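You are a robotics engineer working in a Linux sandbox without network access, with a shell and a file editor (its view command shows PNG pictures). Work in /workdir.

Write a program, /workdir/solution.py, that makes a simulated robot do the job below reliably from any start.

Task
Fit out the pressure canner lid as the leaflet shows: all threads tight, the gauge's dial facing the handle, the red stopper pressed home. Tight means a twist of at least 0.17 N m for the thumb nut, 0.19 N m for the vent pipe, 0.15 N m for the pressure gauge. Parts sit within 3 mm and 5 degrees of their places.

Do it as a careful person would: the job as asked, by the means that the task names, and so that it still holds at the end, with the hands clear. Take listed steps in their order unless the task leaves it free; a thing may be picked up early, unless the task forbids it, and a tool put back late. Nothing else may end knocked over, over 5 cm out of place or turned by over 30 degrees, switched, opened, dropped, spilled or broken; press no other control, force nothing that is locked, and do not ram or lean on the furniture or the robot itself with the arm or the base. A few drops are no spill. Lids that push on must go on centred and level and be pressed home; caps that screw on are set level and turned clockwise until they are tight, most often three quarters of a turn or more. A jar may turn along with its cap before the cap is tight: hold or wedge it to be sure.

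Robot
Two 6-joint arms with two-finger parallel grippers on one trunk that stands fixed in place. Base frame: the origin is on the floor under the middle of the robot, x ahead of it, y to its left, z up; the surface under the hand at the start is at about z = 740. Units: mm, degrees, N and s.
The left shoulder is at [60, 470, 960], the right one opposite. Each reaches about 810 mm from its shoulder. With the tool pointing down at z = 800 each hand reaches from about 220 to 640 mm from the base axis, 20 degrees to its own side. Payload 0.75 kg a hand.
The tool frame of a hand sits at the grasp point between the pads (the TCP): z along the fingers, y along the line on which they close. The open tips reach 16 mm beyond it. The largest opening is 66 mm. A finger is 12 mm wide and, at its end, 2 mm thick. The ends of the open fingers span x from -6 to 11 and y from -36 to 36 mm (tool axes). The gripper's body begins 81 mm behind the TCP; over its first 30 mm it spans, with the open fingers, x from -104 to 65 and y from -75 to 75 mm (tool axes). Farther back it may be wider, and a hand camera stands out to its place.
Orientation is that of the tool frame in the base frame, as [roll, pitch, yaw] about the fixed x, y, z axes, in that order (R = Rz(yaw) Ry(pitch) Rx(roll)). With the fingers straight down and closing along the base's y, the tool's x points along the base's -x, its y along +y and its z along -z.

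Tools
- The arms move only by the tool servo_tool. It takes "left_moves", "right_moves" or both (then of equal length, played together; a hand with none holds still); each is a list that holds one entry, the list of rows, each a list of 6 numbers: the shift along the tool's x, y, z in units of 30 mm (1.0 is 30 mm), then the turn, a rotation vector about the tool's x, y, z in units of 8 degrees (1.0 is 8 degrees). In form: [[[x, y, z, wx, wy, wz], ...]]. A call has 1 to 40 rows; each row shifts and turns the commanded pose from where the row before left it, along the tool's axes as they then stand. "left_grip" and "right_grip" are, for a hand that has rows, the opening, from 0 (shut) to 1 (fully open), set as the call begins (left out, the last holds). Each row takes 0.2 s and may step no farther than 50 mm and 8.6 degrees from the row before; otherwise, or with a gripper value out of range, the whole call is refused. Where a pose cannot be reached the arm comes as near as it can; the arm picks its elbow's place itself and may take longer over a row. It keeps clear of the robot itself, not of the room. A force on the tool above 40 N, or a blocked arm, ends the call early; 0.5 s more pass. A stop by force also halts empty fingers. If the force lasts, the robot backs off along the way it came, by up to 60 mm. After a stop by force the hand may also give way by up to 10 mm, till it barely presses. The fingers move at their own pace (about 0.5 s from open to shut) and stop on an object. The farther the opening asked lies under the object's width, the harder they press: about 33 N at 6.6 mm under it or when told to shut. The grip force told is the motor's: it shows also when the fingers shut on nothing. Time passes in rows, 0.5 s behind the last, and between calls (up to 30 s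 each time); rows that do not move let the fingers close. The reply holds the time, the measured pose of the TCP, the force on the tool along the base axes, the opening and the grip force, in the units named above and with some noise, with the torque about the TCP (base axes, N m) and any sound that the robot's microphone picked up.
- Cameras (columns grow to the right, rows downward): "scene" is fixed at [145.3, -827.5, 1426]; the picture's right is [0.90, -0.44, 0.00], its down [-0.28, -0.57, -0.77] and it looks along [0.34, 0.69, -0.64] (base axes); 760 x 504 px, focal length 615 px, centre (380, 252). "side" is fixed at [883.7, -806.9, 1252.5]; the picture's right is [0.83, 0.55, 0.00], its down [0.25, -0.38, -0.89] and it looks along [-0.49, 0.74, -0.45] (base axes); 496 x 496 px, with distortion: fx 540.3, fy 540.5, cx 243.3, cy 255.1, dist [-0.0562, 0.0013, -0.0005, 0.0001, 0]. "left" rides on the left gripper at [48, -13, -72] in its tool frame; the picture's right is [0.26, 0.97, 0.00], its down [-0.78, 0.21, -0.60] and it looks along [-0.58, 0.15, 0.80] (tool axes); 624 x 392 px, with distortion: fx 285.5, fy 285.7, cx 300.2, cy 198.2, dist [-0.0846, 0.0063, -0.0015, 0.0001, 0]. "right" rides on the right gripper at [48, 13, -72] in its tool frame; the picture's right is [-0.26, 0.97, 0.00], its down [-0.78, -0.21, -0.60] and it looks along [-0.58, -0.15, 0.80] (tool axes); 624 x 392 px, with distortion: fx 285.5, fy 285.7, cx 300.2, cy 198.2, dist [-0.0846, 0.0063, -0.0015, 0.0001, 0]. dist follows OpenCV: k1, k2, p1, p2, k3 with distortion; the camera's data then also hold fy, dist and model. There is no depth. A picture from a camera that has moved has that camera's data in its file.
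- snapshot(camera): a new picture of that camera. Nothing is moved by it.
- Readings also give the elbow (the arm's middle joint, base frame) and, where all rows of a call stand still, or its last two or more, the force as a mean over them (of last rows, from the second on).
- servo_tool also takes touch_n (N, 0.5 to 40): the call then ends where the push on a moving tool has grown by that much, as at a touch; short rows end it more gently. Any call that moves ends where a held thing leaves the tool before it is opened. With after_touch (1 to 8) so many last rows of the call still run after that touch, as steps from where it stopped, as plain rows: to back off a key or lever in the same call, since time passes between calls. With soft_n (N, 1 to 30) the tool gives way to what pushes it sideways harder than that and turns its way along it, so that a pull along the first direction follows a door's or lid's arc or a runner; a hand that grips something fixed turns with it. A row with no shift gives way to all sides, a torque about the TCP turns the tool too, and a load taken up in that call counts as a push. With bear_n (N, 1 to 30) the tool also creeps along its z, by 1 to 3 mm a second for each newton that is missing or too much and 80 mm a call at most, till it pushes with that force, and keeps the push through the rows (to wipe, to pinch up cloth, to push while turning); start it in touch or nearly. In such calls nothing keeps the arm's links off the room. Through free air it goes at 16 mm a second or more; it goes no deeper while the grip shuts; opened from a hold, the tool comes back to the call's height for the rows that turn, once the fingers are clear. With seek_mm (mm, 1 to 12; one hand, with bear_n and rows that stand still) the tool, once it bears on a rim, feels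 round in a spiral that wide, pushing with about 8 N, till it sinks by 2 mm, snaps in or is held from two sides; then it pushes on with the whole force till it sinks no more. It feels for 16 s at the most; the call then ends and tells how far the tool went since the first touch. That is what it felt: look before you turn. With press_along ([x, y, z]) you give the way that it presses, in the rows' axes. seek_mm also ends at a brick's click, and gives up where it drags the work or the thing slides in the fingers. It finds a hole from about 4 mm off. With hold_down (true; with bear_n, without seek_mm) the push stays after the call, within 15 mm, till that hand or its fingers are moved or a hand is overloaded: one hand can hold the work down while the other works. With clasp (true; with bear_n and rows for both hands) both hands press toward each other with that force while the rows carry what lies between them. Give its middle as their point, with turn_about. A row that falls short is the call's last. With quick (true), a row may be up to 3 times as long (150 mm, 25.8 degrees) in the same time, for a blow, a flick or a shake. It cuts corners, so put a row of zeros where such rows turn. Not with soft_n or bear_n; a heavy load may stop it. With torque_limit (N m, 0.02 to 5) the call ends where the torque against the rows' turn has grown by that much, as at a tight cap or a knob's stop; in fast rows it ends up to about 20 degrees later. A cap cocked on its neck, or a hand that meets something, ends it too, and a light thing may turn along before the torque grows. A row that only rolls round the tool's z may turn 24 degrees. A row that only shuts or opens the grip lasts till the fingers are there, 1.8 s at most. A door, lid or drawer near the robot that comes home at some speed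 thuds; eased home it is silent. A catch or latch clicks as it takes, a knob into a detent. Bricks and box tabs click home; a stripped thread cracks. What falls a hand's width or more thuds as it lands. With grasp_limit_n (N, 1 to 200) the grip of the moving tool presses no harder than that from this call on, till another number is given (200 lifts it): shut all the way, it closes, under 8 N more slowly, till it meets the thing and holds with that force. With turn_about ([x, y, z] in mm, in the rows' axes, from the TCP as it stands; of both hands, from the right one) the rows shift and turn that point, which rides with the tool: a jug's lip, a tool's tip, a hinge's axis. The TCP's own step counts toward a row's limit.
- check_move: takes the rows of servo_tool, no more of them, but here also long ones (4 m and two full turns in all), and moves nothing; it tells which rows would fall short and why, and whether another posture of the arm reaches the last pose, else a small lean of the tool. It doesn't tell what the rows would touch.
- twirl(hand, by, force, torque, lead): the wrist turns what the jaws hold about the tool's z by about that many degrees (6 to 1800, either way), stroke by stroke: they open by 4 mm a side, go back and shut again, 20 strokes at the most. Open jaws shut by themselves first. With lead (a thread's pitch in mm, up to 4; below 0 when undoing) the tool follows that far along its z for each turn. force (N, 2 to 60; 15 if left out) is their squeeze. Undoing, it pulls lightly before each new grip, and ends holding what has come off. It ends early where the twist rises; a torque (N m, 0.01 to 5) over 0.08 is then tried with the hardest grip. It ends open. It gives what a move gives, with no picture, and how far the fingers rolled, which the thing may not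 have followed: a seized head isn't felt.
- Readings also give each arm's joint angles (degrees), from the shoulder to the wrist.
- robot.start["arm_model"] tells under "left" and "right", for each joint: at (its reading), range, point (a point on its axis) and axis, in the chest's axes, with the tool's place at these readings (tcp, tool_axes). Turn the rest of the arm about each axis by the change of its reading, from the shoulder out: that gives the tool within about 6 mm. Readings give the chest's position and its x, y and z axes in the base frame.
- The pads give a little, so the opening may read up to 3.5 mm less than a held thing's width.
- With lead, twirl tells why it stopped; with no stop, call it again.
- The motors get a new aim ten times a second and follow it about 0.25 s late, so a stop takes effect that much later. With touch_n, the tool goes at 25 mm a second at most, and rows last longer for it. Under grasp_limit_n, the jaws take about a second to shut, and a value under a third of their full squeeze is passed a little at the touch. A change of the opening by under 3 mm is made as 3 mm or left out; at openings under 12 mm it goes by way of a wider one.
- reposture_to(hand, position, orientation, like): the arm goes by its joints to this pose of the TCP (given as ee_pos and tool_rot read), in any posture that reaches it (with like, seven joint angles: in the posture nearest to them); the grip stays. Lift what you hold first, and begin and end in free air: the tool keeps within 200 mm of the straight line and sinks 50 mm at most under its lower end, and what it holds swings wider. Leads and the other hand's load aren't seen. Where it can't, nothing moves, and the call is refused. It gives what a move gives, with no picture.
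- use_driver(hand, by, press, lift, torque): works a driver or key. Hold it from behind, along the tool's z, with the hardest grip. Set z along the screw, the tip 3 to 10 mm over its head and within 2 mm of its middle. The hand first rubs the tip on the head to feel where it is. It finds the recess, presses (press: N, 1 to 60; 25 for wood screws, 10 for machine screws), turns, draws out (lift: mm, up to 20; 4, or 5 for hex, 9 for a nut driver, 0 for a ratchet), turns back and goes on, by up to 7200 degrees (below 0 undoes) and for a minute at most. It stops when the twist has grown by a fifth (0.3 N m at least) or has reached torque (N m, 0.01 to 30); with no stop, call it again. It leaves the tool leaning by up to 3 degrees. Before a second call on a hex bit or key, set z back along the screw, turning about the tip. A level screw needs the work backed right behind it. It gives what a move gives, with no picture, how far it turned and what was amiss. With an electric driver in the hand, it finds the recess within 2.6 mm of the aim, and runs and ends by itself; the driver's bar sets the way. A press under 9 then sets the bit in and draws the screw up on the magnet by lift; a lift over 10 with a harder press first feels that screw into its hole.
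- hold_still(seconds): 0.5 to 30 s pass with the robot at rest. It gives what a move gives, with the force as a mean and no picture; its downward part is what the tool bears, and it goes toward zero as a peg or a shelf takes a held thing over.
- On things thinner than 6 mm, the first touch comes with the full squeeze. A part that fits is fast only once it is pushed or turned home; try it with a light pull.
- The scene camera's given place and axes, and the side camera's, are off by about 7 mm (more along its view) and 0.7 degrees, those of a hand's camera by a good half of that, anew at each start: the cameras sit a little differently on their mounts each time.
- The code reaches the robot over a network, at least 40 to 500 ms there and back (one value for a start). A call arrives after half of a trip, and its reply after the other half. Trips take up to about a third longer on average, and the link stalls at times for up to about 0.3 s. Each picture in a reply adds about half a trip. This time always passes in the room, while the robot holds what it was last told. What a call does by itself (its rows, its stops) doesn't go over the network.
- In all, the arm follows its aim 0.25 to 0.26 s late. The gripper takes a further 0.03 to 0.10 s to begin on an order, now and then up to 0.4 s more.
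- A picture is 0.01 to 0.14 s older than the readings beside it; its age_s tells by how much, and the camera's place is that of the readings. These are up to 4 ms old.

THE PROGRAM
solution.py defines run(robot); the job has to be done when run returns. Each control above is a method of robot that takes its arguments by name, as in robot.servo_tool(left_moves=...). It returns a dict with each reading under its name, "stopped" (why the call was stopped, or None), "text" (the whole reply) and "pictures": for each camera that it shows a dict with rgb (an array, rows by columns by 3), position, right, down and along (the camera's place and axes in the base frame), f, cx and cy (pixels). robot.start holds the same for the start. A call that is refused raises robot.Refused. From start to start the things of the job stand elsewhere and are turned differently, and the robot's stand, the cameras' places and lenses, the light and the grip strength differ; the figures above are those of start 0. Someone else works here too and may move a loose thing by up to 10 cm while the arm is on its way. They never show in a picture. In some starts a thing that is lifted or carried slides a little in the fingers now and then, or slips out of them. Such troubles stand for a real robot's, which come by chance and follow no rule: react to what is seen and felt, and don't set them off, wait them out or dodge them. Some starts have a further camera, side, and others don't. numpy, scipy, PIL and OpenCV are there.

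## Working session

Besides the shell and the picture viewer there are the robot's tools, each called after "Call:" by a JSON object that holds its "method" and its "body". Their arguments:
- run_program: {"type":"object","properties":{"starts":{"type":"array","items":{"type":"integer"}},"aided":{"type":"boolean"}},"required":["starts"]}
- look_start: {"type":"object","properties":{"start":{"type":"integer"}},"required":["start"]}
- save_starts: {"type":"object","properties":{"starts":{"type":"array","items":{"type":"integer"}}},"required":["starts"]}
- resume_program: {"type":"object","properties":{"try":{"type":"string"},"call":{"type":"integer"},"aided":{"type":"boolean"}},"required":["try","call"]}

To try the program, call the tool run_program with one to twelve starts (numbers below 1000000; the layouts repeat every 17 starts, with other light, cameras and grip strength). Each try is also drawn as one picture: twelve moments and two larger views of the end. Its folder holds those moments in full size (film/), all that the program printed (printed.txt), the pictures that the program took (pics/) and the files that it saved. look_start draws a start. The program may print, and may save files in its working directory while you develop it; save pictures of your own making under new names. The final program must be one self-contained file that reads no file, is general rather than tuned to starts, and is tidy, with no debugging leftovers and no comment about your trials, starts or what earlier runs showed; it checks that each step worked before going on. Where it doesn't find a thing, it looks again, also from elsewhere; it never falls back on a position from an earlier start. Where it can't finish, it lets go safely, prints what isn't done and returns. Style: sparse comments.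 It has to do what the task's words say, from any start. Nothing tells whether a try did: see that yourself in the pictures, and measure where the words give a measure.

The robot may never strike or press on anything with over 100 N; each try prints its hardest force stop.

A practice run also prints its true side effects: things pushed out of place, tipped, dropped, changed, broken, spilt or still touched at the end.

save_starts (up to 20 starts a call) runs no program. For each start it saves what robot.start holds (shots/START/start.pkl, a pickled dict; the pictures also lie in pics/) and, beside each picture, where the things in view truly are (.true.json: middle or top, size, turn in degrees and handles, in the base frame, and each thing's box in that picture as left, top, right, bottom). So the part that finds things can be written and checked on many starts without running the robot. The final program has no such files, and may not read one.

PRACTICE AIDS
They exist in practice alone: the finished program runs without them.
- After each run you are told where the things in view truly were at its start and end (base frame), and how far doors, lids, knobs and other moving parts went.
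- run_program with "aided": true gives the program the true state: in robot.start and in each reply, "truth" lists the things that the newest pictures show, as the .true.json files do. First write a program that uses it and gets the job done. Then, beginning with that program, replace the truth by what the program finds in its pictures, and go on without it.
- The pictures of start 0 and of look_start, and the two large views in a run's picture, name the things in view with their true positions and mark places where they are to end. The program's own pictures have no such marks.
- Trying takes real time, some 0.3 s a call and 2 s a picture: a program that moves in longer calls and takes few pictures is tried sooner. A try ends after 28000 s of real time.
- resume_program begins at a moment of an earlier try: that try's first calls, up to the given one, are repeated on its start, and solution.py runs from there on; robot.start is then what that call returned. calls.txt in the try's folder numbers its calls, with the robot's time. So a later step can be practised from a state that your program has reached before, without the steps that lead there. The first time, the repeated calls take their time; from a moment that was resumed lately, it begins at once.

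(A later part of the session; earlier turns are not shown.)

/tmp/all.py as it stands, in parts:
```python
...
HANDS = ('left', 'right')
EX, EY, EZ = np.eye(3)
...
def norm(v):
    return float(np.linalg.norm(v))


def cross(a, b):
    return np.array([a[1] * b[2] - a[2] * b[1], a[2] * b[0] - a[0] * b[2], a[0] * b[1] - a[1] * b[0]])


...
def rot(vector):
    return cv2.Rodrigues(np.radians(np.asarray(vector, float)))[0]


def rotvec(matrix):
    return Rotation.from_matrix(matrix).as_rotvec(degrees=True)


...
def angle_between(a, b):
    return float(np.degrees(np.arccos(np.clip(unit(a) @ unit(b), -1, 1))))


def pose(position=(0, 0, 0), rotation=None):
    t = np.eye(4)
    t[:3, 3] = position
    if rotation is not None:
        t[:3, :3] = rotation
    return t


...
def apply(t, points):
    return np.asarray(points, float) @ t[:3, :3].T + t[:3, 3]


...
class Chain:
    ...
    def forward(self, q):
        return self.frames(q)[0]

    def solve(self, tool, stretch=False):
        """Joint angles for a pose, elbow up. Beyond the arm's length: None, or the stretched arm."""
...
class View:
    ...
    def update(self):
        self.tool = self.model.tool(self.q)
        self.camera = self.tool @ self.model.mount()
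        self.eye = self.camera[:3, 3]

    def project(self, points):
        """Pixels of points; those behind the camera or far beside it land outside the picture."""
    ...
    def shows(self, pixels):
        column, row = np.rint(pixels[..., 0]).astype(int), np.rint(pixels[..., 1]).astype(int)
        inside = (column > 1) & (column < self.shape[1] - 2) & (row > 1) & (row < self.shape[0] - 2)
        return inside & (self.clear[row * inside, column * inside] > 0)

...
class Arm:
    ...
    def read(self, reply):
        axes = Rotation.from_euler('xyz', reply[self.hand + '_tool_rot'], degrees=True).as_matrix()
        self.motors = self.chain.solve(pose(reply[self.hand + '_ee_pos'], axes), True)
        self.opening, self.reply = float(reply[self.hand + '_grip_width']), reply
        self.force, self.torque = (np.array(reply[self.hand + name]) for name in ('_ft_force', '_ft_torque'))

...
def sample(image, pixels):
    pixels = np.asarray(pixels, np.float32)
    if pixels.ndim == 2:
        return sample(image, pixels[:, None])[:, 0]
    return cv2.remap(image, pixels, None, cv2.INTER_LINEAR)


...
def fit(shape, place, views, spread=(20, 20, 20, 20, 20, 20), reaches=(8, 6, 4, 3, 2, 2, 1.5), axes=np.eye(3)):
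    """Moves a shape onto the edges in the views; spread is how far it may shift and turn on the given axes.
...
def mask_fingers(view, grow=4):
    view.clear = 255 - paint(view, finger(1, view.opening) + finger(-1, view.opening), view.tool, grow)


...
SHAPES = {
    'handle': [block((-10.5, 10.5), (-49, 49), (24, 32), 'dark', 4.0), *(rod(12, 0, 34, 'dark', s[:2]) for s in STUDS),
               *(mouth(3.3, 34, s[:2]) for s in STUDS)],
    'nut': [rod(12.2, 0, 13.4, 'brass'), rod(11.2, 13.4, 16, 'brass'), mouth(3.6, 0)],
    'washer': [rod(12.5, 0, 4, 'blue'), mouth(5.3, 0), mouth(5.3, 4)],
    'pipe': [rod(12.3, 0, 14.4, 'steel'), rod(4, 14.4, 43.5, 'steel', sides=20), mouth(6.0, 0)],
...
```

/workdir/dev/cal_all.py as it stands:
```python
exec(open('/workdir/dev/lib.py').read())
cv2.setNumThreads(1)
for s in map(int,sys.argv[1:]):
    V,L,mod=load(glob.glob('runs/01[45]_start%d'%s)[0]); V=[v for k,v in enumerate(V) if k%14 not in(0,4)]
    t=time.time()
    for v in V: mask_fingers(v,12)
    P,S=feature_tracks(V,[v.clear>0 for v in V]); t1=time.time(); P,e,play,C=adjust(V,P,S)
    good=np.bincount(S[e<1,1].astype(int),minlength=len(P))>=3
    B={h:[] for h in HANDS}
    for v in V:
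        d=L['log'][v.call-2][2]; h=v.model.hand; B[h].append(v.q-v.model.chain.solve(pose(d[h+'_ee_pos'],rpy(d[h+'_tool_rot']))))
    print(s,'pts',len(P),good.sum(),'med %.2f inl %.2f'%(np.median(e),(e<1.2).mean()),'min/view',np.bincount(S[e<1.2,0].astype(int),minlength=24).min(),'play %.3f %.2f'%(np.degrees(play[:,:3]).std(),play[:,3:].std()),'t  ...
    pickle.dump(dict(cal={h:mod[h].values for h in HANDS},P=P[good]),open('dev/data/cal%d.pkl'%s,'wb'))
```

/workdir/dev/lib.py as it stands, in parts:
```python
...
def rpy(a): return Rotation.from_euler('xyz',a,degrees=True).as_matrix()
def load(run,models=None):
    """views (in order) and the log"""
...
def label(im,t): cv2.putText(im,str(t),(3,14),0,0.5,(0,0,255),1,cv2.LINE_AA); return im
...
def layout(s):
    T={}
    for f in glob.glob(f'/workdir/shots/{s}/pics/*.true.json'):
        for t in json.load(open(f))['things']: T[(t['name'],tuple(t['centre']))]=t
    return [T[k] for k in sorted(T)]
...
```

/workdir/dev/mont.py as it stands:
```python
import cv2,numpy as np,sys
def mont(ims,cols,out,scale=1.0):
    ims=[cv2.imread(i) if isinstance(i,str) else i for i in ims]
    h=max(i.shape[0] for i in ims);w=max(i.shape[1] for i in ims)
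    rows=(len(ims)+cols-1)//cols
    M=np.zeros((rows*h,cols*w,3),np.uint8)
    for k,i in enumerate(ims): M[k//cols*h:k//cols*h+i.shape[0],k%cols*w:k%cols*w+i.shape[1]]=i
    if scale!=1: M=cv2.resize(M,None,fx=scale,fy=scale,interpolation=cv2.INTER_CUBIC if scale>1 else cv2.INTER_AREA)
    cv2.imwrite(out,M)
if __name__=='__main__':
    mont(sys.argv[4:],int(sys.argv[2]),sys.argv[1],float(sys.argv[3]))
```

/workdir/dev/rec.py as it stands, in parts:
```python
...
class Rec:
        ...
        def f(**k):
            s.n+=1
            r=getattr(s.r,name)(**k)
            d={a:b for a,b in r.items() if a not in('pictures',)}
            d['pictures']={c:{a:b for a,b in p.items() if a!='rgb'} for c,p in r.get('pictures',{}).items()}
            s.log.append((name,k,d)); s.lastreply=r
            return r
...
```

Call:
{"method": "run_program", "body": {"starts": [7,13,14,15,16], "aided": true}}

```text
start 7: the program ran to its end; ended at 82 s after 63 calls; force stops 0; side effects: none; picture: runs/015_start7/film.png
truly, at the start (base frame, mm): canner lid middle [406.0, 19.0, 780.0], turned -90.0 degrees; bridge handle middle [550.0, 289.0, 763.0], turned 38.0 degrees; sealing washer middle [375.0, 310.0, 759.0], turned -90.0 degrees; sealing washer middle [375.0, 250.0, 759.0], turned -90.0 degrees; pressure regulator middle [281.0, -238.0, 773.0], turned 161.0 degrees; weight ring middle [399.0, -377.0, 755.0], turned 94.0 degrees; weight ring middle [328.0, -378.0, 755.0], turned 89.0 degrees; thumb nut middle [310.0, 368.0, 758.0], turned 61.0 degrees; thumb nut middle [265.0, 349.0, 758.0], turned 159.0 degrees; vent pipe middle [445.0, 373.0, 759.0], turned 67.0 degrees; pressure gauge middle [512.0, -240.0, 761.0], turned 114.0 degrees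; safety stopper middle [328.0, 404.0, 751.0], turned -178.0 degrees; canner parts board middle [405.0, 280.0, 751.0], turned -90.0 degrees; canner lid leaflet middle [684.0, -34.0, 873.0], turned -88.0 degrees; canner parts board middle [403.0, -277.0, 749.0], turned -94.0 degrees
truly, at the end (base frame, mm): canner lid middle [406.0, 19.0, 780.0], turned -90.0 degrees; bridge handle middle [550.0, 289.0, 763.0], turned 38.0 degrees; sealing washer middle [375.0, 310.0, 759.0], turned -90.0 degrees; sealing washer middle [375.0, 250.0, 759.0], turned -90.0 degrees; pressure regulator middle [281.0, -238.0, 773.0], turned 161.0 degrees; weight ring middle [399.0, -377.0, 755.0], turned 94.0 degrees; weight ring middle [328.0, -378.0, 755.0], turned 89.0 degrees; thumb nut middle [310.0, 368.0, 758.0], turned 61.0 degrees; thumb nut middle [265.0, 349.0, 758.0], turned 159.0 degrees; vent pipe middle [445.0, 373.0, 759.0], turned 67.0 degrees; pressure gauge middle [512.0, -240.0, 761.0], turned 114.0 degrees; safety stopper middle [328.0, 404.0, 751.0], turned -178.0 degrees; canner parts board middle [405.0, 280.0, 751.0], turned -90.0 degrees; canner parts board middle [403.0, -277.0, 749.0], turned -94.0 degrees; blue t-shirt middle [585.0, -566.0, 768.0], its own corners (two of the hem, then the upper outer ends) [[522.0, -548.0, 742.0], [551.0, -635.0, 742.0], [581.0, -662.0, 741.0], [541.0, -484.0, 741.0]], the middle of its top edge [685.0, -587.0, 742.0], 20% lying open

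start 13: the program ran to its end; ended at 86 s after 63 calls; force stops 0; side effects: none; picture: runs/015_start13/film.png
truly, at the start (base frame, mm): canner lid middle [397.0, 59.0, 780.0], turned -89.0 degrees; bridge handle middle [551.0, 330.0, 763.0], turned -23.0 degrees; sealing washer middle [358.0, 373.0, 759.0], turned -93.0 degrees; sealing washer middle [355.0, 313.0, 759.0], turned -93.0 degrees; pressure regulator middle [386.0, -328.0, 773.0], turned 63.0 degrees; weight ring middle [359.0, -237.0, 755.0], turned -177.0 degrees; weight ring middle [279.0, -258.0, 755.0], turned 7.0 degrees; thumb nut middle [289.0, 249.0, 758.0], turned -139.0 degrees; thumb nut middle [376.0, 254.0, 758.0], turned -77.0 degrees; vent pipe middle [354.0, 444.0, 759.0], turned 24.0 degrees; pressure gauge middle [453.0, -258.0, 761.0], turned -130.0 degrees; safety stopper middle [473.0, 434.0, 759.0], turned 127.0 degrees; canner parts board middle [381.0, -224.0, 749.0], turned -85.0 degrees; canner parts board middle [386.0, 342.0, 751.0], turned -93.0 degrees; canner lid leaflet middle [681.0, 36.0, 873.0], turned -86.0 degrees
truly, at the end (base frame, mm): canner lid middle [397.0, 59.0, 780.0], turned -89.0 degrees; bridge handle middle [551.0, 330.0, 763.0], turned -23.0 degrees; sealing washer middle [358.0, 373.0, 759.0], turned -93.0 degrees; sealing washer middle [355.0, 313.0, 759.0], turned -93.0 degrees; pressure regulator middle [386.0, -328.0, 773.0], turned 63.0 degrees; weight ring middle [359.0, -237.0, 755.0], turned -177.0 degrees; weight ring middle [279.0, -258.0, 755.0], turned 7.0 degrees; thumb nut middle [289.0, 249.0, 758.0], turned -139.0 degrees; thumb nut middle [376.0, 254.0, 758.0], turned -77.0 degrees; vent pipe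 middle [354.0, 444.0, 759.0], turned 24.0 degrees; pressure gauge middle [453.0, -258.0, 761.0], turned -130.0 degrees; safety stopper middle [473.0, 434.0, 759.0], turned 127.0 degrees; canner parts board middle [386.0, 342.0, 751.0], turned -93.0 degrees; canner parts board middle [381.0, -224.0, 749.0], turned -85.0 degrees; blue t-shirt middle [585.0, -516.0, 768.0], its own corners (two of the hem, then the upper outer ends) [[522.0, -498.0, 742.0], [551.0, -585.0, 742.0], [581.0, -612.0, 741.0], [541.0, -433.0, 741.0]], the middle of its top edge [685.0, -537.0, 742.0], 20% lying open

start 14: the program ran to its end; ended at 83 s after 63 calls; force stops 0; side effects: none; picture: runs/015_start14/film.png
truly, at the start (base frame, mm): canner lid middle [490.0, -5.0, 780.0], turned -90.0 degrees; bridge handle middle [640.0, 292.0, 763.0], turned -167.0 degrees; sealing washer middle [475.0, 310.0, 759.0], turned -90.0 degrees; sealing washer middle [475.0, 250.0, 759.0], turned -90.0 degrees; pressure regulator middle [464.0, -249.0, 773.0], turned -76.0 degrees; weight ring middle [603.0, -236.0, 755.0], turned -70.0 degrees; weight ring middle [653.0, -383.0, 753.0], turned 85.0 degrees; thumb nut middle [346.0, 253.0, 754.0], turned -169.0 degrees; thumb nut middle [531.0, 403.0, 748.0], turned 127.0 degrees; vent pipe middle [353.0, 366.0, 755.0], turned 177.0 degrees; pressure gauge middle [393.0, -359.0, 761.0], turned 44.0 degrees; safety stopper middle [431.0, 360.0, 759.0], turned -77.0 degrees; canner parts board middle [505.0, -280.0, 749.0], turned -90.0 degrees; canner parts board middle [505.0, 280.0, 751.0], turned -90.0 degrees
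truly, at the end (base frame, mm): canner lid middle [490.0, -5.0, 780.0], turned -90.0 degrees; bridge handle middle [640.0, 292.0, 763.0], turned -167.0 degrees; sealing washer middle [475.0, 310.0, 759.0], turned -90.0 degrees; sealing washer middle [475.0, 250.0, 759.0], turned -90.0 degrees; pressure regulator middle [464.0, -249.0, 773.0], turned -76.0 degrees; weight ring middle [603.0, -236.0, 755.0], turned -70.0 degrees; weight ring middle [653.0, -383.0, 753.0], turned 85.0 degrees; thumb nut middle [346.0, 253.0, 754.0], turned -169.0 degrees; thumb nut middle [531.0, 403.0, 748.0], turned 127.0 degrees; vent pipe middle [353.0, 366.0, 755.0], turned 177.0 degrees; pressure gauge middle [393.0, -359.0, 761.0], turned 44.0 degrees; safety stopper middle [431.0, 360.0, 759.0], turned -77.0 degrees; canner parts board middle [505.0, -280.0, 749.0], turned -90.0 degrees; canner parts board middle [505.0, 280.0, 751.0], turned -90.0 degrees

start 15: the program ran to its end; ended at 102 s after 63 calls; force stops 0; side effects: none; picture: runs/015_start15/film.png
truly, at the start (base frame, mm): canner lid middle [452.0, 87.0, 780.0], turned -92.0 degrees; bridge handle middle [569.0, 359.0, 763.0], turned -171.0 degrees; sealing washer middle [407.0, 402.0, 759.0], turned -89.0 degrees; sealing washer middle [408.0, 342.0, 759.0], turned -89.0 degrees; pressure regulator middle [309.0, -233.0, 773.0], turned -177.0 degrees; weight ring middle [569.0, -182.0, 755.0], turned -57.0 degrees; weight ring middle [562.0, -271.0, 755.0], turned 59.0 degrees; thumb nut middle [380.0, 475.0, 758.0], turned 27.0 degrees; thumb nut middle [343.0, 332.0, 758.0], turned 85.0 degrees; vent pipe middle [301.0, 276.0, 759.0], turned -50.0 degrees; pressure gauge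 middle [458.0, -192.0, 761.0], turned 161.0 degrees; safety stopper middle [508.0, 506.0, 750.0], turned -174.0 degrees; canner parts board middle [438.0, 372.0, 751.0], turned -89.0 degrees; canner parts board middle [455.0, -180.0, 749.0], turned -90.0 degrees; canner lid leaflet middle [737.0, 80.0, 873.0], turned -87.0 degrees
truly, at the end (base frame, mm): canner lid middle [452.0, 87.0, 780.0], turned -92.0 degrees; bridge handle middle [569.0, 359.0, 763.0], turned -171.0 degrees; sealing washer middle [407.0, 402.0, 759.0], turned -89.0 degrees; sealing washer middle [408.0, 342.0, 759.0], turned -89.0 degrees; pressure regulator middle [309.0, -233.0, 773.0], turned -177.0 degrees; weight ring middle [569.0, -182.0, 755.0], turned -57.0 degrees; weight ring middle [562.0, -271.0, 755.0], turned 59.0 degrees; thumb nut middle [380.0, 475.0, 758.0], turned 27.0 degrees; thumb nut middle [343.0, 332.0, 758.0], turned 85.0 degrees; vent pipe middle [301.0, 276.0, 759.0], turned -50.0 degrees; pressure gauge middle [458.0, -192.0, 761.0], turned 161.0 degrees; safety stopper middle [508.0, 506.0, 750.0], turned -174.0 degrees; canner parts board middle [438.0, 372.0, 751.0], turned -89.0 degrees; canner parts board middle [455.0, -180.0, 749.0], turned -90.0 degrees

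start 16: the program ran to its end; ended at 106 s after 63 calls; force stops 0; side effects: none; picture: runs/015_start16/film.png
truly, at the start (base frame, mm): canner lid middle [512.0, 5.0, 780.0], turned -94.0 degrees; bridge handle middle [665.0, 289.0, 763.0], turned -30.0 degrees; sealing washer middle [477.0, 311.0, 759.0], turned -90.0 degrees; sealing washer middle [477.0, 251.0, 759.0], turned -90.0 degrees; pressure regulator middle [633.0, -255.0, 773.0], turned 124.0 degrees; weight ring middle [489.0, -283.0, 755.0], turned 80.0 degrees; weight ring middle [374.0, -384.0, 755.0], turned -159.0 degrees; thumb nut middle [558.0, 372.0, 758.0], turned 52.0 degrees; thumb nut middle [419.0, 211.0, 758.0], turned -152.0 degrees; vent pipe middle [500.0, 375.0, 759.0], turned 80.0 degrees; pressure gauge middle [557.0, -381.0, 761.0], turned -32.0 degrees; safety stopper middle [347.0, 192.0, 749.0], turned -57.0 degrees; canner parts board middle [507.0, 281.0, 751.0], turned -90.0 degrees; canner parts board middle [509.0, -284.0, 749.0], turned -89.0 degrees
truly, at the end (base frame, mm): canner lid middle [512.0, 5.0, 780.0], turned -94.0 degrees; bridge handle middle [665.0, 289.0, 763.0], turned -30.0 degrees; sealing washer middle [477.0, 311.0, 759.0], turned -90.0 degrees; sealing washer middle [477.0, 251.0, 759.0], turned -90.0 degrees; pressure regulator middle [633.0, -255.0, 773.0], turned 124.0 degrees; weight ring middle [489.0, -283.0, 755.0], turned 80.0 degrees; weight ring middle [374.0, -384.0, 755.0], turned -159.0 degrees; thumb nut middle [558.0, 372.0, 758.0], turned 52.0 degrees; thumb nut middle [419.0, 211.0, 758.0], turned -152.0 degrees; vent pipe middle [500.0, 375.0, 759.0], turned 80.0 degrees; pressure gauge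 middle [557.0, -381.0, 761.0], turned -32.0 degrees; safety stopper middle [347.0, 192.0, 749.0], turned -57.0 degrees; canner parts board middle [509.0, -284.0, 749.0], turned -89.0 degrees; canner parts board middle [507.0, 281.0, 751.0], turned -90.0 degrees
```

```bash
cd /workdir; export OMP_NUM_THREADS=1 OPENBLAS_NUM_THREADS=1; (python3 dev/cal_all.py 0 1 2 3 4 5 6 7 8 > /tmp/a.txt &  python3 dev/cal_all.py 9 10 11 12 13 14 15 16 > /tmp/b.txt; wait); cat /tmp/a.txt /tmp/b.txt
```

```text
0 pts 236 158 med 0.28 inl 0.81 min/view 3 play 0.007 0.03 t 13 0 bias [-0.12  0.06 -0.23 -0.01  0.21] sd [0.03 0.15 0.22 0.14 0.14]
1 pts 282 194 med 0.31 inl 0.80 min/view 0 play 0.007 0.05 t 10 0 bias [ 0.09  0.23 -0.55  0.01  0.29] sd [0.09 0.17 0.35 0.12 0.23]
2 pts 369 251 med 0.31 inl 0.80 min/view 10 play 0.009 0.05 t 9 0 bias [-0.13  0.15 -0.38 -0.    0.25] sd [0.06 0.14 0.18 0.12 0.15]
3 pts 197 125 med 0.34 inl 0.77 min/view 7 play 0.008 0.05 t 7 0 bias [ 0.14  0.19 -0.5  -0.06  0.27] sd [0.08 0.25 0.47 0.12 0.29]
4 pts 268 147 med 0.34 inl 0.75 min/view 5 play 0.021 0.12 t 8 0 bias [ 0.09 -0.17  0.13 -0.01  0.01] sd [0.06 0.09 0.18 0.17 0.2 ]
5 pts 226 155 med 0.33 inl 0.80 min/view 1 play 0.008 0.05 t 7 0 bias [-0.07 -0.24  0.23  0.06  0.02] sd [0.08 0.1  0.19 0.11 0.15]
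6 pts 289 192 med 0.32 inl 0.80 min/view 12 play 0.011 0.06 t 8 0 bias [-0.1  -0.1   0.03 -0.06  0.1 ] sd [0.04 0.07 0.15 0.12 0.1 ]
7 pts 286 206 med 0.32 inl 0.80 min/view 8 play 0.011 0.06 t 9 0 bias [-0.1  -0.3   0.3   0.09  0.01] sd [0.11 0.12 0.24 0.19 0.18]
8 pts 334 235 med 0.30 inl 0.82 min/view 10 play 0.010 0.06 t 9 0 bias [-0.1   0.06 -0.2  -0.03  0.17] sd [0.03 0.14 0.23 0.18 0.14]
9 pts 299 212 med 0.31 inl 0.80 min/view 10 play 0.008 0.05 t 10 0 bias [-0.14 -0.08 -0.   -0.03  0.03] sd [0.05 0.1  0.16 0.15 0.12]
10 pts 279 169 med 0.30 inl 0.80 min/view 6 play 0.008 0.05 t 8 0 bias [ 0.07  0.18 -0.42 -0.04  0.15] sd [0.07 0.14 0.29 0.19 0.17]
11 pts 231 151 med 0.31 inl 0.80 min/view 0 play 0.011 0.06 t 11 0 bias [-0.08 -0.21  0.17 -0.04  0.19] sd [0.05 0.09 0.13 0.13 0.08]
12 pts 287 183 med 0.32 inl 0.79 min/view 6 play 0.008 0.04 t 11 0 bias [-0.09  0.06 -0.21 -0.05  0.14] sd [0.03 0.09 0.16 0.18 0.15]
13 pts 293 201 med 0.33 inl 0.81 min/view 4 play 0.007 0.04 t 10 0 bias [-0.04  0.24 -0.54  0.    0.28] sd [0.08 0.18 0.32 0.14 0.25]
14 pts 288 199 med 0.30 inl 0.82 min/view 6 play 0.009 0.04 t 9 0 bias [-0.02 -0.2   0.2   0.09 -0.01] sd [0.07 0.07 0.15 0.16 0.12]
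15 pts 251 140 med 0.38 inl 0.75 min/view 3 play 0.007 0.04 t 11 0 bias [-0.13  0.14 -0.35  0.01  0.19] sd [0.06 0.14 0.25 0.17 0.2 ]
16 pts 286 177 med 0.30 inl 0.78 min/view 6 play 0.009 0.05 t 11 0 bias [ 0.09  0.1  -0.3  -0.01  0.15] sd [0.03 0.13 0.24 0.16 0.21]
```

```bash
cd /workdir; cat >> dev/lib.py <<'E'
def survey(s):
    V,L,mod=load(glob.glob('/workdir/runs/01[45]_start%d'%s)[0][9:]); V=[v for k,v in enumerate(V) if k%14 not in(0,4)]
    c=pickle.load(open('/workdir/dev/data/cal%d.pkl'%s,'rb'))
    for h in HANDS: mod[h].values=c['cal'][h].copy()
    for v in V: v.update(); mask_fingers(v,5)
    return V,L,mod,c['P']
E
cat > dev/t11.py <<'E'
exec(open('/workdir/dev/lib.py').read())
for s in (1,3,7):
    V,L,mod,P=survey(s)
    for h in HANDS:
        D=[];E=[];ch=mod[h].chain
        for v in V:
            if v.model.hand!=h: continue
            d=L['log'][v.call-2][2]; T=pose(d[h+'_ee_pos'],rpy(d[h+'_tool_rot'])); A=ch.forward(v.q); B=ch.forward(np.array(d[h+'_joint angles'])[[0,1,3,4,5,6]])
            D.append(np.r_[A[:3,3]-T[:3,3],rotvec(A[:3,:3]@T[:3,:3].T)]); E.append(np.r_[B[:3,3]-T[:3,3],rotvec(B[:3,:3]@T[:3,:3].T)])
        print(s,h,'cam-read',np.mean(D,0),np.std(D,0),'joints-read',np.mean(E,0),np.std(E,0))
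    print(L['log'][5][2].keys() if s==1 else '', L['log'][6][2].keys() if s==1 else '')
c=pickle.load(open('dev/cal_7.pkl','rb'))
for h in HANDS: print(c[h]); print(mod[h].values)
E
python3 dev/t11.py
```

```text
1 left cam-read [ 0.5  -1.4   0.9  -0.03  0.03 -0.13] [0.31 0.33 0.19 0.1  0.05 0.07] joints-read [-0.01  0.08  0.    0.03  0.03 -0.07] [0.27 0.24 0.31 0.07 0.03 0.05]
1 right cam-read [-0.69  0.28 -0.28 -0.05 -0.    0.03] [0.24 0.29 0.22 0.13 0.04 0.06] joints-read [-0.02  0.    0.06 -0.02  0.01  0.04] [0.18 0.24 0.24 0.06 0.07 0.05]
dict_keys(['stopped', 'text', 'clock', 'left_ee_pos', 'left_tool_rot', 'left_ft_force', 'left_ft_torque', 'left_grip_width', 'left_finger_force', 'left_joint angles', 'left_elbow', 'right_ee_pos', 'right_tool_rot', 'right_ft_force', 'right_ft_torque', 'right_grip_width', 'right_finger_force', 'right_joint angles', 'right_elbow', "left joints allow a turn about the tool's z of", 'chest position', 'chest axes', 'truth', 'pictures']) dict_keys(['stopped', 'text', 'taken', 'truth', 'pictures'])
3 left cam-read [ 0.26 -1.36  0.99  0.05 -0.05 -0.01] [0.33 0.44 0.26 0.11 0.06 0.05] joints-read [ 0.06  0.02  0.03  0.01 -0.01 -0.05] [0.2  0.19 0.27 0.07 0.04 0.06]
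3 right cam-read [-0.53  0.6  -0.15  0.05 -0.02  0.11] [0.42 0.27 0.3  0.13 0.08 0.06] joints-read [-0.   -0.06 -0.01 -0.03  0.03  0.06] [0.24 0.21 0.33 0.04 0.07 0.06]
 
7 left cam-read [-0.63  1.13  1.11 -0.1   0.01  0.02] [0.28 0.48 0.31 0.17 0.08 0.06] joints-read [ 0.02  0.12 -0.01  0.02  0.03 -0.04] [0.27 0.29 0.34 0.05 0.02 0.04]
7 right cam-read [ 0.82 -0.26 -0.31 -0.05  0.01  0.14] [0.28 0.28 0.22 0.12 0.05 0.05] joints-read [-0.07  0.11  0.16  0.01  0.    0.04] [0.19 0.18 0.21 0.04 0.06 0.04]
 
[-0.49 -0.16 -0.06  1.02  0.26  2.05  0.   -0.01  0.01  0.09 -0.11 -0.    3.54 -1.33 -3.52  0.22 -0.13 -0.04  0.01 -0.09 -0.31]
[-0.45 -0.32 -0.01  1.    0.22  2.03  0.    0.01  0.    0.03  0.16  0.    3.92 -1.3  -3.55  0.17 -0.13 -0.04  0.01 -0.13 -0.65]
[-0.14 -0.08 -0.39  0.78  0.51 -2.21  0.    0.01 -0.01  0.01 -0.06 -0.   -5.34 -3.89  6.59 -0.29 -0.1  -0.03 -0.01  0.09  0.31]
[-0.12 -0.2  -0.32  0.81  0.51 -2.2   0.    0.01  0.   -0.11 -0.02  0.   -5.43 -3.82  6.73 -0.3  -0.11 -0.03 -0.01  0.13  0.65]
```

```bash
cd /workdir; cat > dev/t12.py <<'E'
exec(open('/workdir/dev/lib.py').read())
ims=[]
X,Y=np.meshgrid(np.arange(800,160,-2.),np.arange(640,-640,-2.),indexing='ij')
for s in map(int,sys.argv[1:]):
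    V,L,mod,P=survey(s)
    G=np.dstack([X,Y,np.full(X.shape,752.)]); S=[];W=[]
    for v in V:
        u=v.project(G); d=G-v.eye; r=np.linalg.norm(d,axis=2); ok=v.shows(u)&(-d[...,2]/r>0.45)
        S.append(sample(v.rgb,u)); W.append(ok)
    S=np.array(S,np.float32); W=np.array(W); S[~W]=np.nan
    import warnings; warnings.simplefilter('ignore')
    M=np.nan_to_num(np.nanmedian(S,0)).astype(np.uint8)[...,::-1].copy()
    for p in P:
        if p[2]>735: cv2.circle(M,(int((640-p[1])/2),int((800-p[0])/2)),1,(0,0,255) if p[2]>790 else (255,0,0) if p[2]>746 else (0,255,255),-1)
    ims.append(label(M,s))
    if s==0: ims.append(cv2.applyColorMap((W.sum(0)*20).clip(0,255).astype(np.uint8),cv2.COLORMAP_JET))
mont(ims,2,'v/m.png')
E
python3 dev/t12.py 0 5 11 14 15
```

```text
(no output)
```

View /workdir/v/m.png

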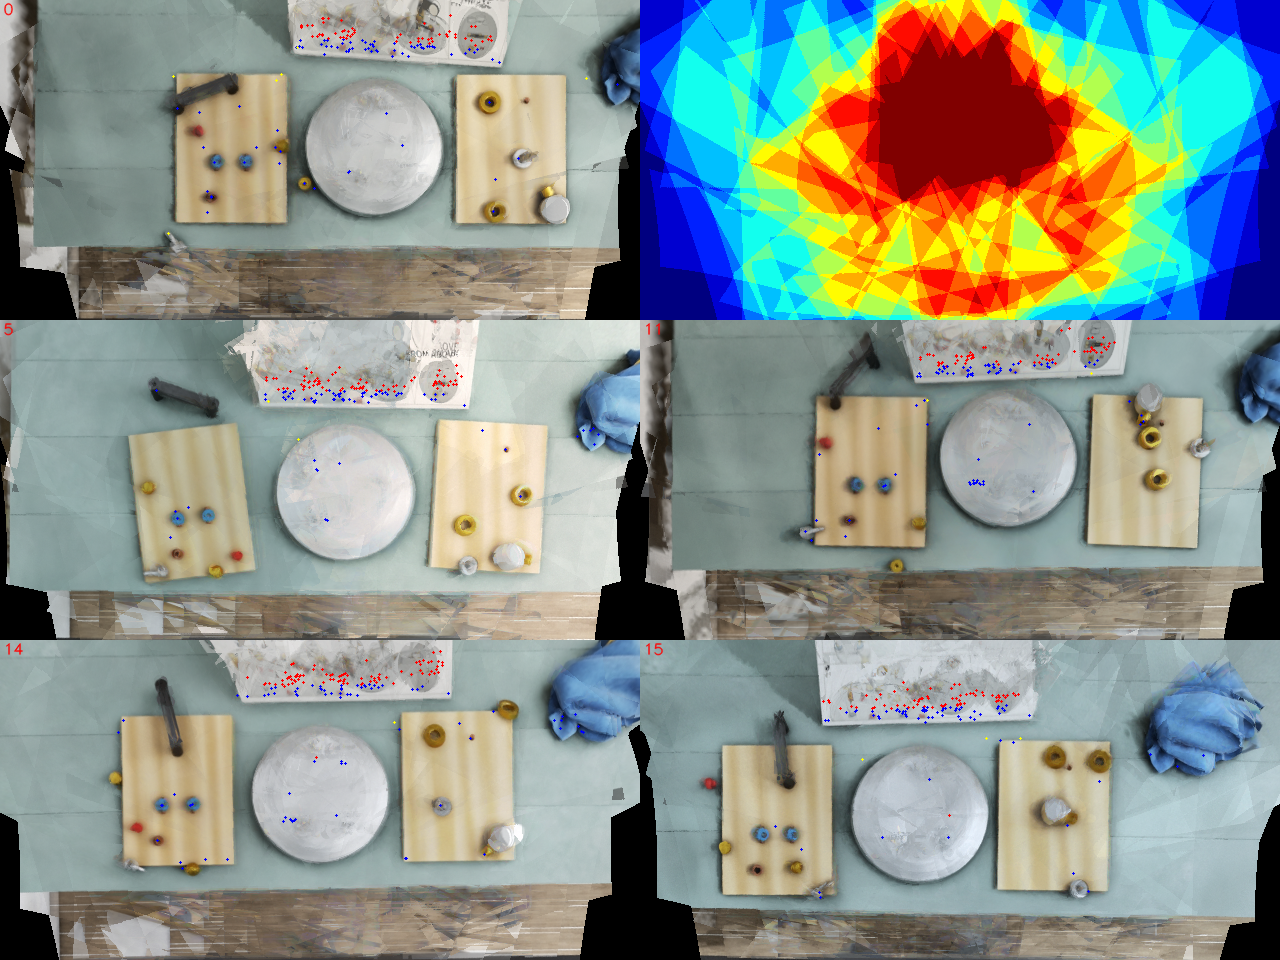

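```bash
cd /workdir; cat >> dev/lib.py <<'E'
KIND={'bridge handle':'handle','pressure gauge':'gauge','pressure regulator':'regulator','safety stopper':'stopper','sealing washer':'washer','thumb nut':'nut','vent pipe':'pipe','weight ring':'ring'}
HEIGHT={k:max(s.corners[:,2].max() for s in sh) for k,sh in SHAPES.items()}
E
cat > dev/t13.py <<'E'
exec(open('/workdir/dev/lib.py').read())
cv2.setNumThreads(1)
def best_views(V,p,n):
    ok=[v for v in V if v.shows(v.project(p+12*np.array([[0,0,0],[1,0,0],[-1,0,0],[0,1,0],[0,-1,0.]]))).mean()>.7]
    return sorted(ok,key=lambda v:norm(v.eye-p)**2/(v.eye-p)[2])[:n]
for s in map(int,sys.argv[1:]):
    V,L,mod,P=survey(s); out=[]; o=''
    for t in layout(s):
        k=KIND.get(t['name'])
        if not k: continue
        c=np.array(t['centre'])+[0,0,1]; vs=best_views(V,c,5); tl=t['tilt']
        if k=='handle': Rs=[rot((t['yaw']+90)*EZ)]
        elif k=='gauge': Rs=[rot(h*EZ)@rot(90*EY) for h in range(0,360,20)]
        else: Rs=[rot(h*EZ)@rot(tl*EY) for h in range(0,360,30 if 10<tl<170 else 360)]
        F=[fit(SHAPES[k],pose(c-R[:,2]*HEIGHT[k]/2,R),vs,(4,4,4,10,10,10),(5,4,3,2,1.5)) for R in Rs]
        T,sc,_=max(F,key=lambda f:f[1]); out.append((k,T,sc)); m=apply(T,[0,0,HEIGHT[k]/2])-t['centre']
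        o+=' %s %.2f(%.0f %.0f %.0f t%+.0f)'%(k[:2],sc,*m,angle_between(T[:3,2],EZ)-tl)
    print(s,o); pickle.dump(out,open('dev/data/parts%d.pkl'%s,'wb'))
E
export OMP_NUM_THREADS=1 OPENBLAS_NUM_THREADS=1; time (python3 dev/t13.py 0 1 2 3 4 5 6 7 8 > /tmp/a.txt &  python3 dev/t13.py 9 10 11 12 13 14 15 16 > /tmp/b.txt; wait); cat /tmp/a.txt /tmp/b.txt
```

```text
0  ha 0.69(1 -2 -1 t+2) ga 0.67(-1 -1 1 t-0) re 0.74(-1 -2 -0 t+0) st 0.86(1 -2 -0 t+1) wa 0.90(1 -2 0 t+2) wa 0.87(1 -2 0 t+2) nu 0.79(0 -2 -0 t-5) nu 0.72(0 -2 -0 t+1) pi 0.72(0 -2 1 t+1) ri 0.83(-1 -1 -0 t+1) ri 0.84(-1 -2 -1 t+1)
1  ha 0.39(2 2 4 t+1) ga 0.58(5 2 4 t-0) re 0.32(1 0 1 t+4) st 0.76(4 2 0 t+0) wa 0.74(3 2 2 t+6) wa 0.85(3 2 3 t+3) nu 0.66(3 1 0 t+1) nu 0.72(2 1 1 t+3) pi 0.45(-0 -1 3 t-0) ri 0.43(4 1 1 t+14) ri 0.83(6 2 3 t+1)
2  ha 0.70(2 -1 3 t+1) ga 0.59(3 -2 2 t-0) re 0.64(3 -2 2 t+0) st 0.85(2 -2 2 t+0) wa 0.92(2 -1 3 t+3) wa 0.88(2 -1 3 t+2) nu 0.67(3 -1 1 t+0) nu 0.64(1 -2 1 t+4) pi 0.62(1 -1 4 t-0) ri 0.78(3 -2 1 t+1) ri 0.80(2 -1 2 t+1)
3  ha 0.56(7 -1 -2 t-3) ga 0.52(7 -1 0 t+0) re 0.31(2 -0 1 t+2) st 0.86(8 -0 0 t+2) wa 0.45(1 1 1 t+1) wa 0.43(1 -1 -0 t+3) nu 0.54(6 0 -1 t+10) nu 0.32(4 1 3 t+15) pi 0.38(5 0 0 t-13) ri 0.31(-2 0 2 t+5) ri 0.26(-3 -0 4 t+3)
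4  ha 0.73(-1 -2 1 t+1) ga 0.54(-3 -2 1 t-1) re 0.54(-3 -2 1 t+1) st 0.82(-2 -2 1 t+2) wa 0.78(-0 -2 2 t+2) wa 0.78(-1 -2 2 t+4) nu 0.71(-0 -1 2 t+2) nu 0.77(-1 -2 1 t+3) pi 0.59(1 -1 -1 t-0) ri 0.66(-1 -2 1 t+2) ri 0.67(-1 -1 -1 t+2)
5  ha 0.72(-1 -2 -2 t+1) ga 0.65(-3 -1 0 t+1) re 0.69(-2 -0 -0 t+0) st 0.84(-1 -0 -2 t+0) wa 0.88(-1 -1 -1 t+3) wa 0.88(-1 -1 -1 t+4) nu 0.69(-1 -1 -1 t+0) nu 0.68(0 -1 -2 t+1) pi 0.64(-0 -1 -0 t+1) ri 0.84(-2 -1 -1 t+0) ri 0.81(-3 -0 -1 t+2)
6  ha 0.29(-2 3 -3 t+8) ga 0.65(-4 4 -1 t-1) re 0.74(-3 4 -1 t+1) st 0.87(-6 3 -3 t+2) wa 0.34(2 -0 -2 t+5) wa 0.33(1 -0 -2 t+8) nu 0.67(-5 3 -5 t-10) nu 0.52(-5 4 -3 t-8) pi 0.41(-1 -1 2 t-16) ri 0.77(-3 3 1 t+0) ri 0.77(-3 5 -0 t+2)
7  ha 0.74(-1 2 2 t-0) ga 0.67(0 1 3 t+0) re 0.74(1 1 2 t+0) st 0.71(-1 1 1 t+0) wa 0.89(-0 1 2 t+3) wa 0.89(-0 1 2 t+3) nu 0.69(-1 1 0 t+0) nu 0.72(-1 1 1 t+3) pi 0.73(0 1 2 t+3) ri 0.78(0 2 2 t+1) ri 0.80(1 1 3 t+1)
8  ha 0.77(3 -4 -0 t+1) ga 0.59(-0 -3 -0 t+2) re 0.68(-0 -4 -2 t+1) st 0.83(2 -3 -0 t+2) wa 0.90(2 -3 0 t+3) wa 0.92(2 -3 0 t+2) nu 0.75(3 -2 -2 t-0) nu 0.74(2 -2 0 t+1) pi 0.71(2 -3 2 t-2) ri 0.73(0 -3 -2 t+5) ri 0.80(1 -3 -1 t+2)
9  ha 0.71(5 -3 -2 t+1) ga 0.61(-2 -5 -1 t+2) re 0.69(0 -2 -1 t+0) st 0.83(3 -2 -1 t+2) wa 0.40(-2 0 -0 t+16) wa 0.90(4 -3 -1 t+1) nu 0.58(2 -1 2 t-2) nu 0.67(3 -1 -1 t+1) pi 0.45(2 -3 0 t-1) ri 0.78(-1 -2 -1 t+1) ri 0.75(-0 -3 -1 t+2)
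10  ha 0.24(3 -1 -2 t+0) ga 0.47(-5 -2 1 t+2) re 0.43(1 2 -10 t+1) st 0.87(4 -6 1 t+2) wa 0.40(-1 2 3 t+3) wa 0.39(0 2 2 t+3) nu 0.76(2 -4 1 t+2) nu 0.60(1 -4 -0 t+16) pi 0.42(5 -1 -2 t-6) ri 0.33(3 1 -1 t+1) ri 0.30(1 0 1 t+4)
11  ha 0.61(-2 5 -1 t+1) ga 0.54(0 4 2 t-1) re 0.71(1 5 3 t+1) st 0.45(-2 1 -5 t+3) wa 0.90(-4 3 1 t+2) wa 0.72(-4 3 1 t+5) nu 0.71(-3 3 2 t-4) nu 0.65(-3 3 1 t+4) pi 0.43(-1 2 3 t-10) ri 0.80(0 5 2 t+1) ri 0.78(1 5 3 t+2)
12  ha 0.71(3 -1 1 t+1) ga 0.62(2 -1 1 t-2) re 0.60(3 -0 -0 t+0) st 0.88(2 -1 1 t+2) wa 0.92(3 -1 1 t+2) wa 0.87(3 -1 1 t+1) nu 0.80(2 -1 1 t-0) nu 0.73(3 -2 -0 t+3) pi 0.42(0 1 3 t-10) ri 0.77(2 1 2 t+4) ri 0.70(3 -0 -0 t+4)
13  ha 0.76(3 -1 0 t+1) ga 0.68(1 -1 2 t+1) re 0.70(1 -0 2 t+0) st 0.84(3 -1 0 t+1) wa 0.90(2 0 1 t+1) wa 0.91(3 -0 1 t+1) nu 0.75(2 -1 1 t+1) nu 0.78(3 -0 1 t+1) pi 0.73(3 -1 1 t-4) ri 0.84(1 1 1 t+0) ri 0.85(1 -0 2 t+1)
14  ha 0.20(3 0 -3 t+2) ga 0.67(6 4 1 t-0) re 0.72(3 5 2 t+1) st 0.85(-6 5 2 t+3) wa 0.46(-0 -0 -6 t+4) wa 0.34(-0 -1 3 t+9) nu 0.64(-3 3 -1 t-0) nu 0.31(-4 2 4 t+7) pi 0.42(0 2 2 t-3) ri 0.35(-1 3 2 t+13) ri 0.38(-0 1 3 t-1)
15  ha 0.27(3 -2 -1 t-0) ga 0.54(5 -1 2 t-1) re 0.53(-5 -3 2 t+4) st 0.61(6 0 1 t+4) wa 0.43(-2 -1 1 t+6) wa 0.44(-2 -0 1 t+3) nu 0.72(3 -4 1 t+3) nu 0.44(3 -1 -1 t+6) pi 0.51(1 -1 -0 t+9) ri 0.36(-1 1 1 t+2) ri 0.38(1 1 2 t+6)
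16  ha 0.26(-4 -4 7 t-2) ga 0.26(-4 2 6 t-8) re 0.31(-3 -1 2 t+6) st 0.22(2 -3 -0 t+2) wa 0.37(2 -2 2 t+3) wa 0.42(4 -2 0 t+4) nu 0.26(2 -0 -2 t+8) nu 0.22(5 0 -6 t+4) pi 0.35(2 -2 3 t-11) ri 0.35(-2 -2 2 t+13) ri 0.32(2 1 -1 t+5)
real	0m16.847s
user	0m31.152s
sys	0m0.627s
```

```bash
cd /workdir; cat > dev/t13.py <<'E'
exec(open('/workdir/dev/lib.py').read())
cv2.setNumThreads(1)
def best_views(V,p,n):
    ok=[v for v in V if v.shows(v.project(p+12*np.array([[0,0,0],[1,0,0],[-1,0,0],[0,1,0],[0,-1,0.]]))).mean()>.7]
    return sorted(ok,key=lambda v:norm(v.eye-p)**2/(v.eye-p)[2])[:n]
for s in map(int,sys.argv[1:]):
    V,L,mod,P=survey(s); things=[t for t in layout(s) if t['name'] in KIND]; A=[];B=[]
    for t in things:
        k=KIND[t['name']]
        if k in('washer','ring','regulator') and t['tilt']<3:
            c=np.array(t['centre']); vs=best_views(V,c,5)
            T,sc,_=max((fit(SHAPES[k],pose(c+[dx,dy,-HEIGHT[k]/2]),vs,(6,6,4,1,1,1),(5,4,3,2,1.5)) for dx in(-8,0,8) for dy in(-8,0,8)),key=lambda f:f[1])
            if sc>.6: A.append(c);B.append(apply(T,[0,0,HEIGHT[k]/2]))
    A=np.array(A);B=np.array(B)
    if len(A)<2: print(s,'bad',len(A)); continue
    c0=np.array([450,0,750.]); J=np.vstack([np.c_[np.eye(3),np.radians(np.cross(EZ,a-c0)),np.radians(np.cross(EX,a-c0))] for a in A]); x=np.linalg.solve(J.T@J+np.diag([0,0,0,1,1.]),J.T@(B-A).ravel())
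    F=pose(c0+x[:3],rot([x[4],0,x[3]]))@pose(-c0); out=[]; o=''
    for t in things:
        k=KIND[t['name']]; c=apply(F,t['centre']); vs=best_views(V,c,5); tl=t['tilt']
        if k=='handle': Rs=[rot((t['yaw']+90+x[3])*EZ)@rot(e*tl*EX) for e in(1,-1)]
        elif k=='gauge': Rs=[rot(h*EZ)@rot(90*EY) for h in range(0,360,20)]
        else: Rs=[rot(h*EZ)@rot(tl*EY) for h in range(0,360,30 if 10<tl<170 else 360)]
        T,sc,_=max((fit(SHAPES[k],pose(c-R[:,2]*HEIGHT[k]/2,R),vs,(4,4,4,10,10,10),(5,4,3,2,1.5)) for R in Rs),key=lambda f:f[1]); out.append((k,T,sc)); m=apply(T,[0,0,HEIGHT[k]/2])-c
        o+=' %s%.0f(%.0f,%.0f,%.0f)'%(k[:2],100*sc,*m)
    print(s,x.round(1),mod['left'].values[18:].round(1),o.replace('-0','0')); pickle.dump((out,F),open('dev/data/parts%d.pkl'%s,'wb'))
E
export OMP_NUM_THREADS=1 OPENBLAS_NUM_THREADS=1; time (python3 dev/t13.py 0 1 2 3 4 5 6 7 8 > /tmp/a.txt &  python3 dev/t13.py 9 10 11 12 13 14 15 16 > /tmp/b.txt; wait); cat /tmp/a.txt /tmp/b.txt; python3 -c "
import pickle
for s in (3,7,14,16):
    d=pickle.load(open('/workdir/shots/%d/start.pkl'%s,'rb')); print(d['chest position'],d['chest axes'], [j['point'] for j in d['arm_model']['left']['joints']][:2] if 'joints' in d['arm_model']['left'] else d['arm_model']['left'].keys())"
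```

```text
0 [ 0.3 -1.6 -0.1 -0.2  0. ] [0.  0.1 0.2]  ha69(1,0,-1) ga67(0,1,2) re75(0,0,0) st86(0,0,0) wa90(0,0,0) wa87(0,0,0) nu79(0,0,0) nu72(0,0,0) pi72(-1,0,1) ri83(0,0,0) ri84(0,0,-1)
1 [4.2 2.2 2.8 0.3 0. ] [-0.  -0.7 -0.8]  ha67(0,1,1) ga69(0,0,1) re70(0,0,0) st76(0,0,-3) wa88(0,0,0) wa85(0,0,0) nu66(0,0,-2) nu72(-1,-1,-2) pi61(0,-1,-1) ri84(1,-1,0) ri83(0,0,0)
2 [ 2.2 -1.5  2.1  0.1  0.1] [ 0.  -0.1  0.1]  ha70(0,1,1) ga58(0,-1,0) re62(0,0,1) st85(0,0,0) wa92(0,0,0) wa88(0,0,0) nu66(1,1,-2) nu64(0,0,-1) pi63(0,0,2) ri78(0,0,0) ri80(0,0,0)
3 [ 8.5 -0.7  0.2 -0.   0.1] [ 0.   2.7 -0.7]  ha78(1,0,-1) ga64(0,0,1) re68(0,0,0) st86(0,0,0) wa90(0,0,0) wa90(0,0,0) nu76(0,0,-1) nu71(0,0,-1) pi66(-1,1,1) ri77(0,0,0) ri77(0,0,0)
4 [-0.8 -1.6  1.  -0.1  0.1] [ 0.1  0.7 -0.5]  ha74(0,0,-1) ga53(-2,-1,1) re54(-2,0,0) st83(-1,-1,-1) wa78(0,0,0) wa84(0,0,0) nu71(0,0,-1) nu77(0,0,-1) pi62(0,-1,3) ri67(0,0,1) ri68(0,1,-1)
5 [-1.5 -0.9 -0.8 -0.2 -0. ] [-0.  -0.7  0. ]  ha72(0,0,-1) ga65(0,0,1) re69(1,0,1) st84(0,0,-1) wa88(0,0,0) wa88(0,0,0) nu69(0,0,-1) nu68(0,0,-1) pi64(0,-1,0) ri84(0,0,0) ri81(0,0,0)
6 [-4.4  3.4 -1.8  0.2 -0.3] [-0.  -1.  -2.4]  ha67(1,1,-2) ga65(0,-1,-1) re74(0,0,0) st87(0,-1,0) wa90(0,0,0) wa90(0,0,0) nu67(0,0,-1) nu68(0,-1,-1) pi62(0,0,0) ri77(0,0,1) ri77(0,1,-1)
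7 [ 0.2  1.3  2.1  0.1 -0. ] [ 0.  -0.1 -0.7]  ha74(0,0,0) ga67(0,0,1) re74(0,0,0) st72(0,0,-1) wa89(0,0,0) wa89(0,0,0) nu68(0,0,-2) nu72(0,0,-1) pi73(1,0,1) ri78(0,1,0) ri80(0,0,0)
8 [ 1.1 -3.2 -0.7 -0.2  0.2] [ 0.  -0.5  0.9]  ha77(1,0,0) ga59(0,0,1) re67(0,0,0) st88(0,0,0) wa90(0,0,0) wa92(0,0,0) nu75(1,1,-2) nu75(0,1,0) pi72(0,0,1) ri73(0,0,0) ri80(0,1,0)
9 [ 2.5 -2.7 -1.1 -0.5  0. ] [-0.  -0.6 -0.6]  ha71(0,0,-1) ga67(-1,-1,0) re69(0,0,0) st83(-1,0,0) wa91(0,0,0) wa90(0,0,0) nu67(1,1,-1) nu67(-1,0,-1) pi63(0,-1,0) ri78(0,0,0) ri74(0,0,0)
10 [-1.6 -5.7  1.8 -0.8  0. ] [-0.1  1.2 -0.3]  ha76(1,0,1) ga67(0,-1,0) re77(0,0,0) st88(0,0,-1) wa90(0,0,0) wa91(0,0,0) nu77(0,0,-1) nu75(0,0,0) pi62(-1,1,1) ri82(0,0,0) ri83(0,0,0)
11 [-2.4  3.9  1.1  0.4 -0.2] [ 0.  -1.5 -1.3]  ha61(2,-1,-1) ga64(0,0,0) re72(0,1,0) st78(-1,-1,0) wa87(0,-1,-1) wa85(0,-1,1) nu71(0,0,1) nu65(0,0,0) pi53(0,0,1) ri80(0,1,0) ri78(1,0,1)
12 [ 2.8 -0.6  0.7 -0.  -0. ] [ 0.  -0.6 -0.1]  ha71(0,0,0) ga62(-1,0,0) re60(0,0,-1) st88(-1,0,0) wa92(0,-1,0) wa87(0,0,0) nu80(-1,0,0) nu73(0,-1,-1) pi69(0,-1,1) ri77(-1,1,1) ri70(0,0,-1)
13 [ 1.4 -0.2  1.4 -0.1 -0.1] [-0.  -0.  -1.1]  ha76(0,0,0) ga68(1,-1,0) re70(0,0,0) st84(1,0,0) wa90(0,0,0) wa91(0,0,0) nu75(0,-1,0) nu77(1,0,0) pi73(1,-1,1) ri84(0,0,-1) ri85(0,0,0)
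14 [-0.5  4.9  1.7  0.9  0.1] [0.1 2.2 0. ]  ha71(1,0,0) ga68(0,0,0) re73(0,0,0) st84(0,0,0) wa89(0,0,0) wa89(0,0,0) nu67(1,0,-2) nu62(-1,0,1) pi64(0,0,0) ri79(0,0,0) ri77(1,-1,0)
15 [-2.2 -6.2  1.5 -0.9 -0.1] [-0.1  1.  -0.6]  ha75(0,0,0) ga66(0,0,0) re72(0,0,0) st68(0,0,1) wa82(0,0,0) wa90(0,0,0) nu74(0,0,-1) nu74(0,0,1) pi73(0,0,0) ri80(0,0,0) ri81(0,0,0)
16 [ 3.4 -8.4 -0.7 -1.  -0. ] [-0.   1.8 -1.2]  ha66(1,0,-2) ga66(0,0,0) re70(1,0,-1) st77(0,0,0) wa89(0,0,0) wa87(0,0,0) nu63(0,-1,-1) nu64(1,0,0) pi64(0,0,1) ri79(0,0,1) ri76(0,0,0)
[-0.1, -0.1, 959.9] [[1.0, 0.0, 0.0], [0.0, 1.0, 0.0], [0.0, 0.0, 1.0]] dict_keys(['at', 'range', 'point', 'axis', 'slides', 'tcp', 'tool_axes'])
[0.1, -0.0, 960.0] [[1.0, 0.0, 0.0], [0.0, 1.0, 0.0], [0.0, 0.0, 1.0]] dict_keys(['at', 'range', 'point', 'axis', 'slides', 'tcp', 'tool_axes'])
[-0.1, 0.0, 959.9] [[1.0, 0.0, 0.0], [0.0, 1.0, 0.0], [0.0, 0.0, 1.0]] dict_keys(['at', 'range', 'point', 'axis', 'slides', 'tcp', 'tool_axes'])
[0.1, -0.0, 960.0] [[1.0, 0.0, 0.0], [0.0, 1.0, 0.0], [0.0, 0.0, 1.0]] dict_keys(['at', 'range', 'point', 'axis', 'slides', 'tcp', 'tool_axes'])
real	0m26.075s
user	0m47.985s
sys	0m0.553s
```

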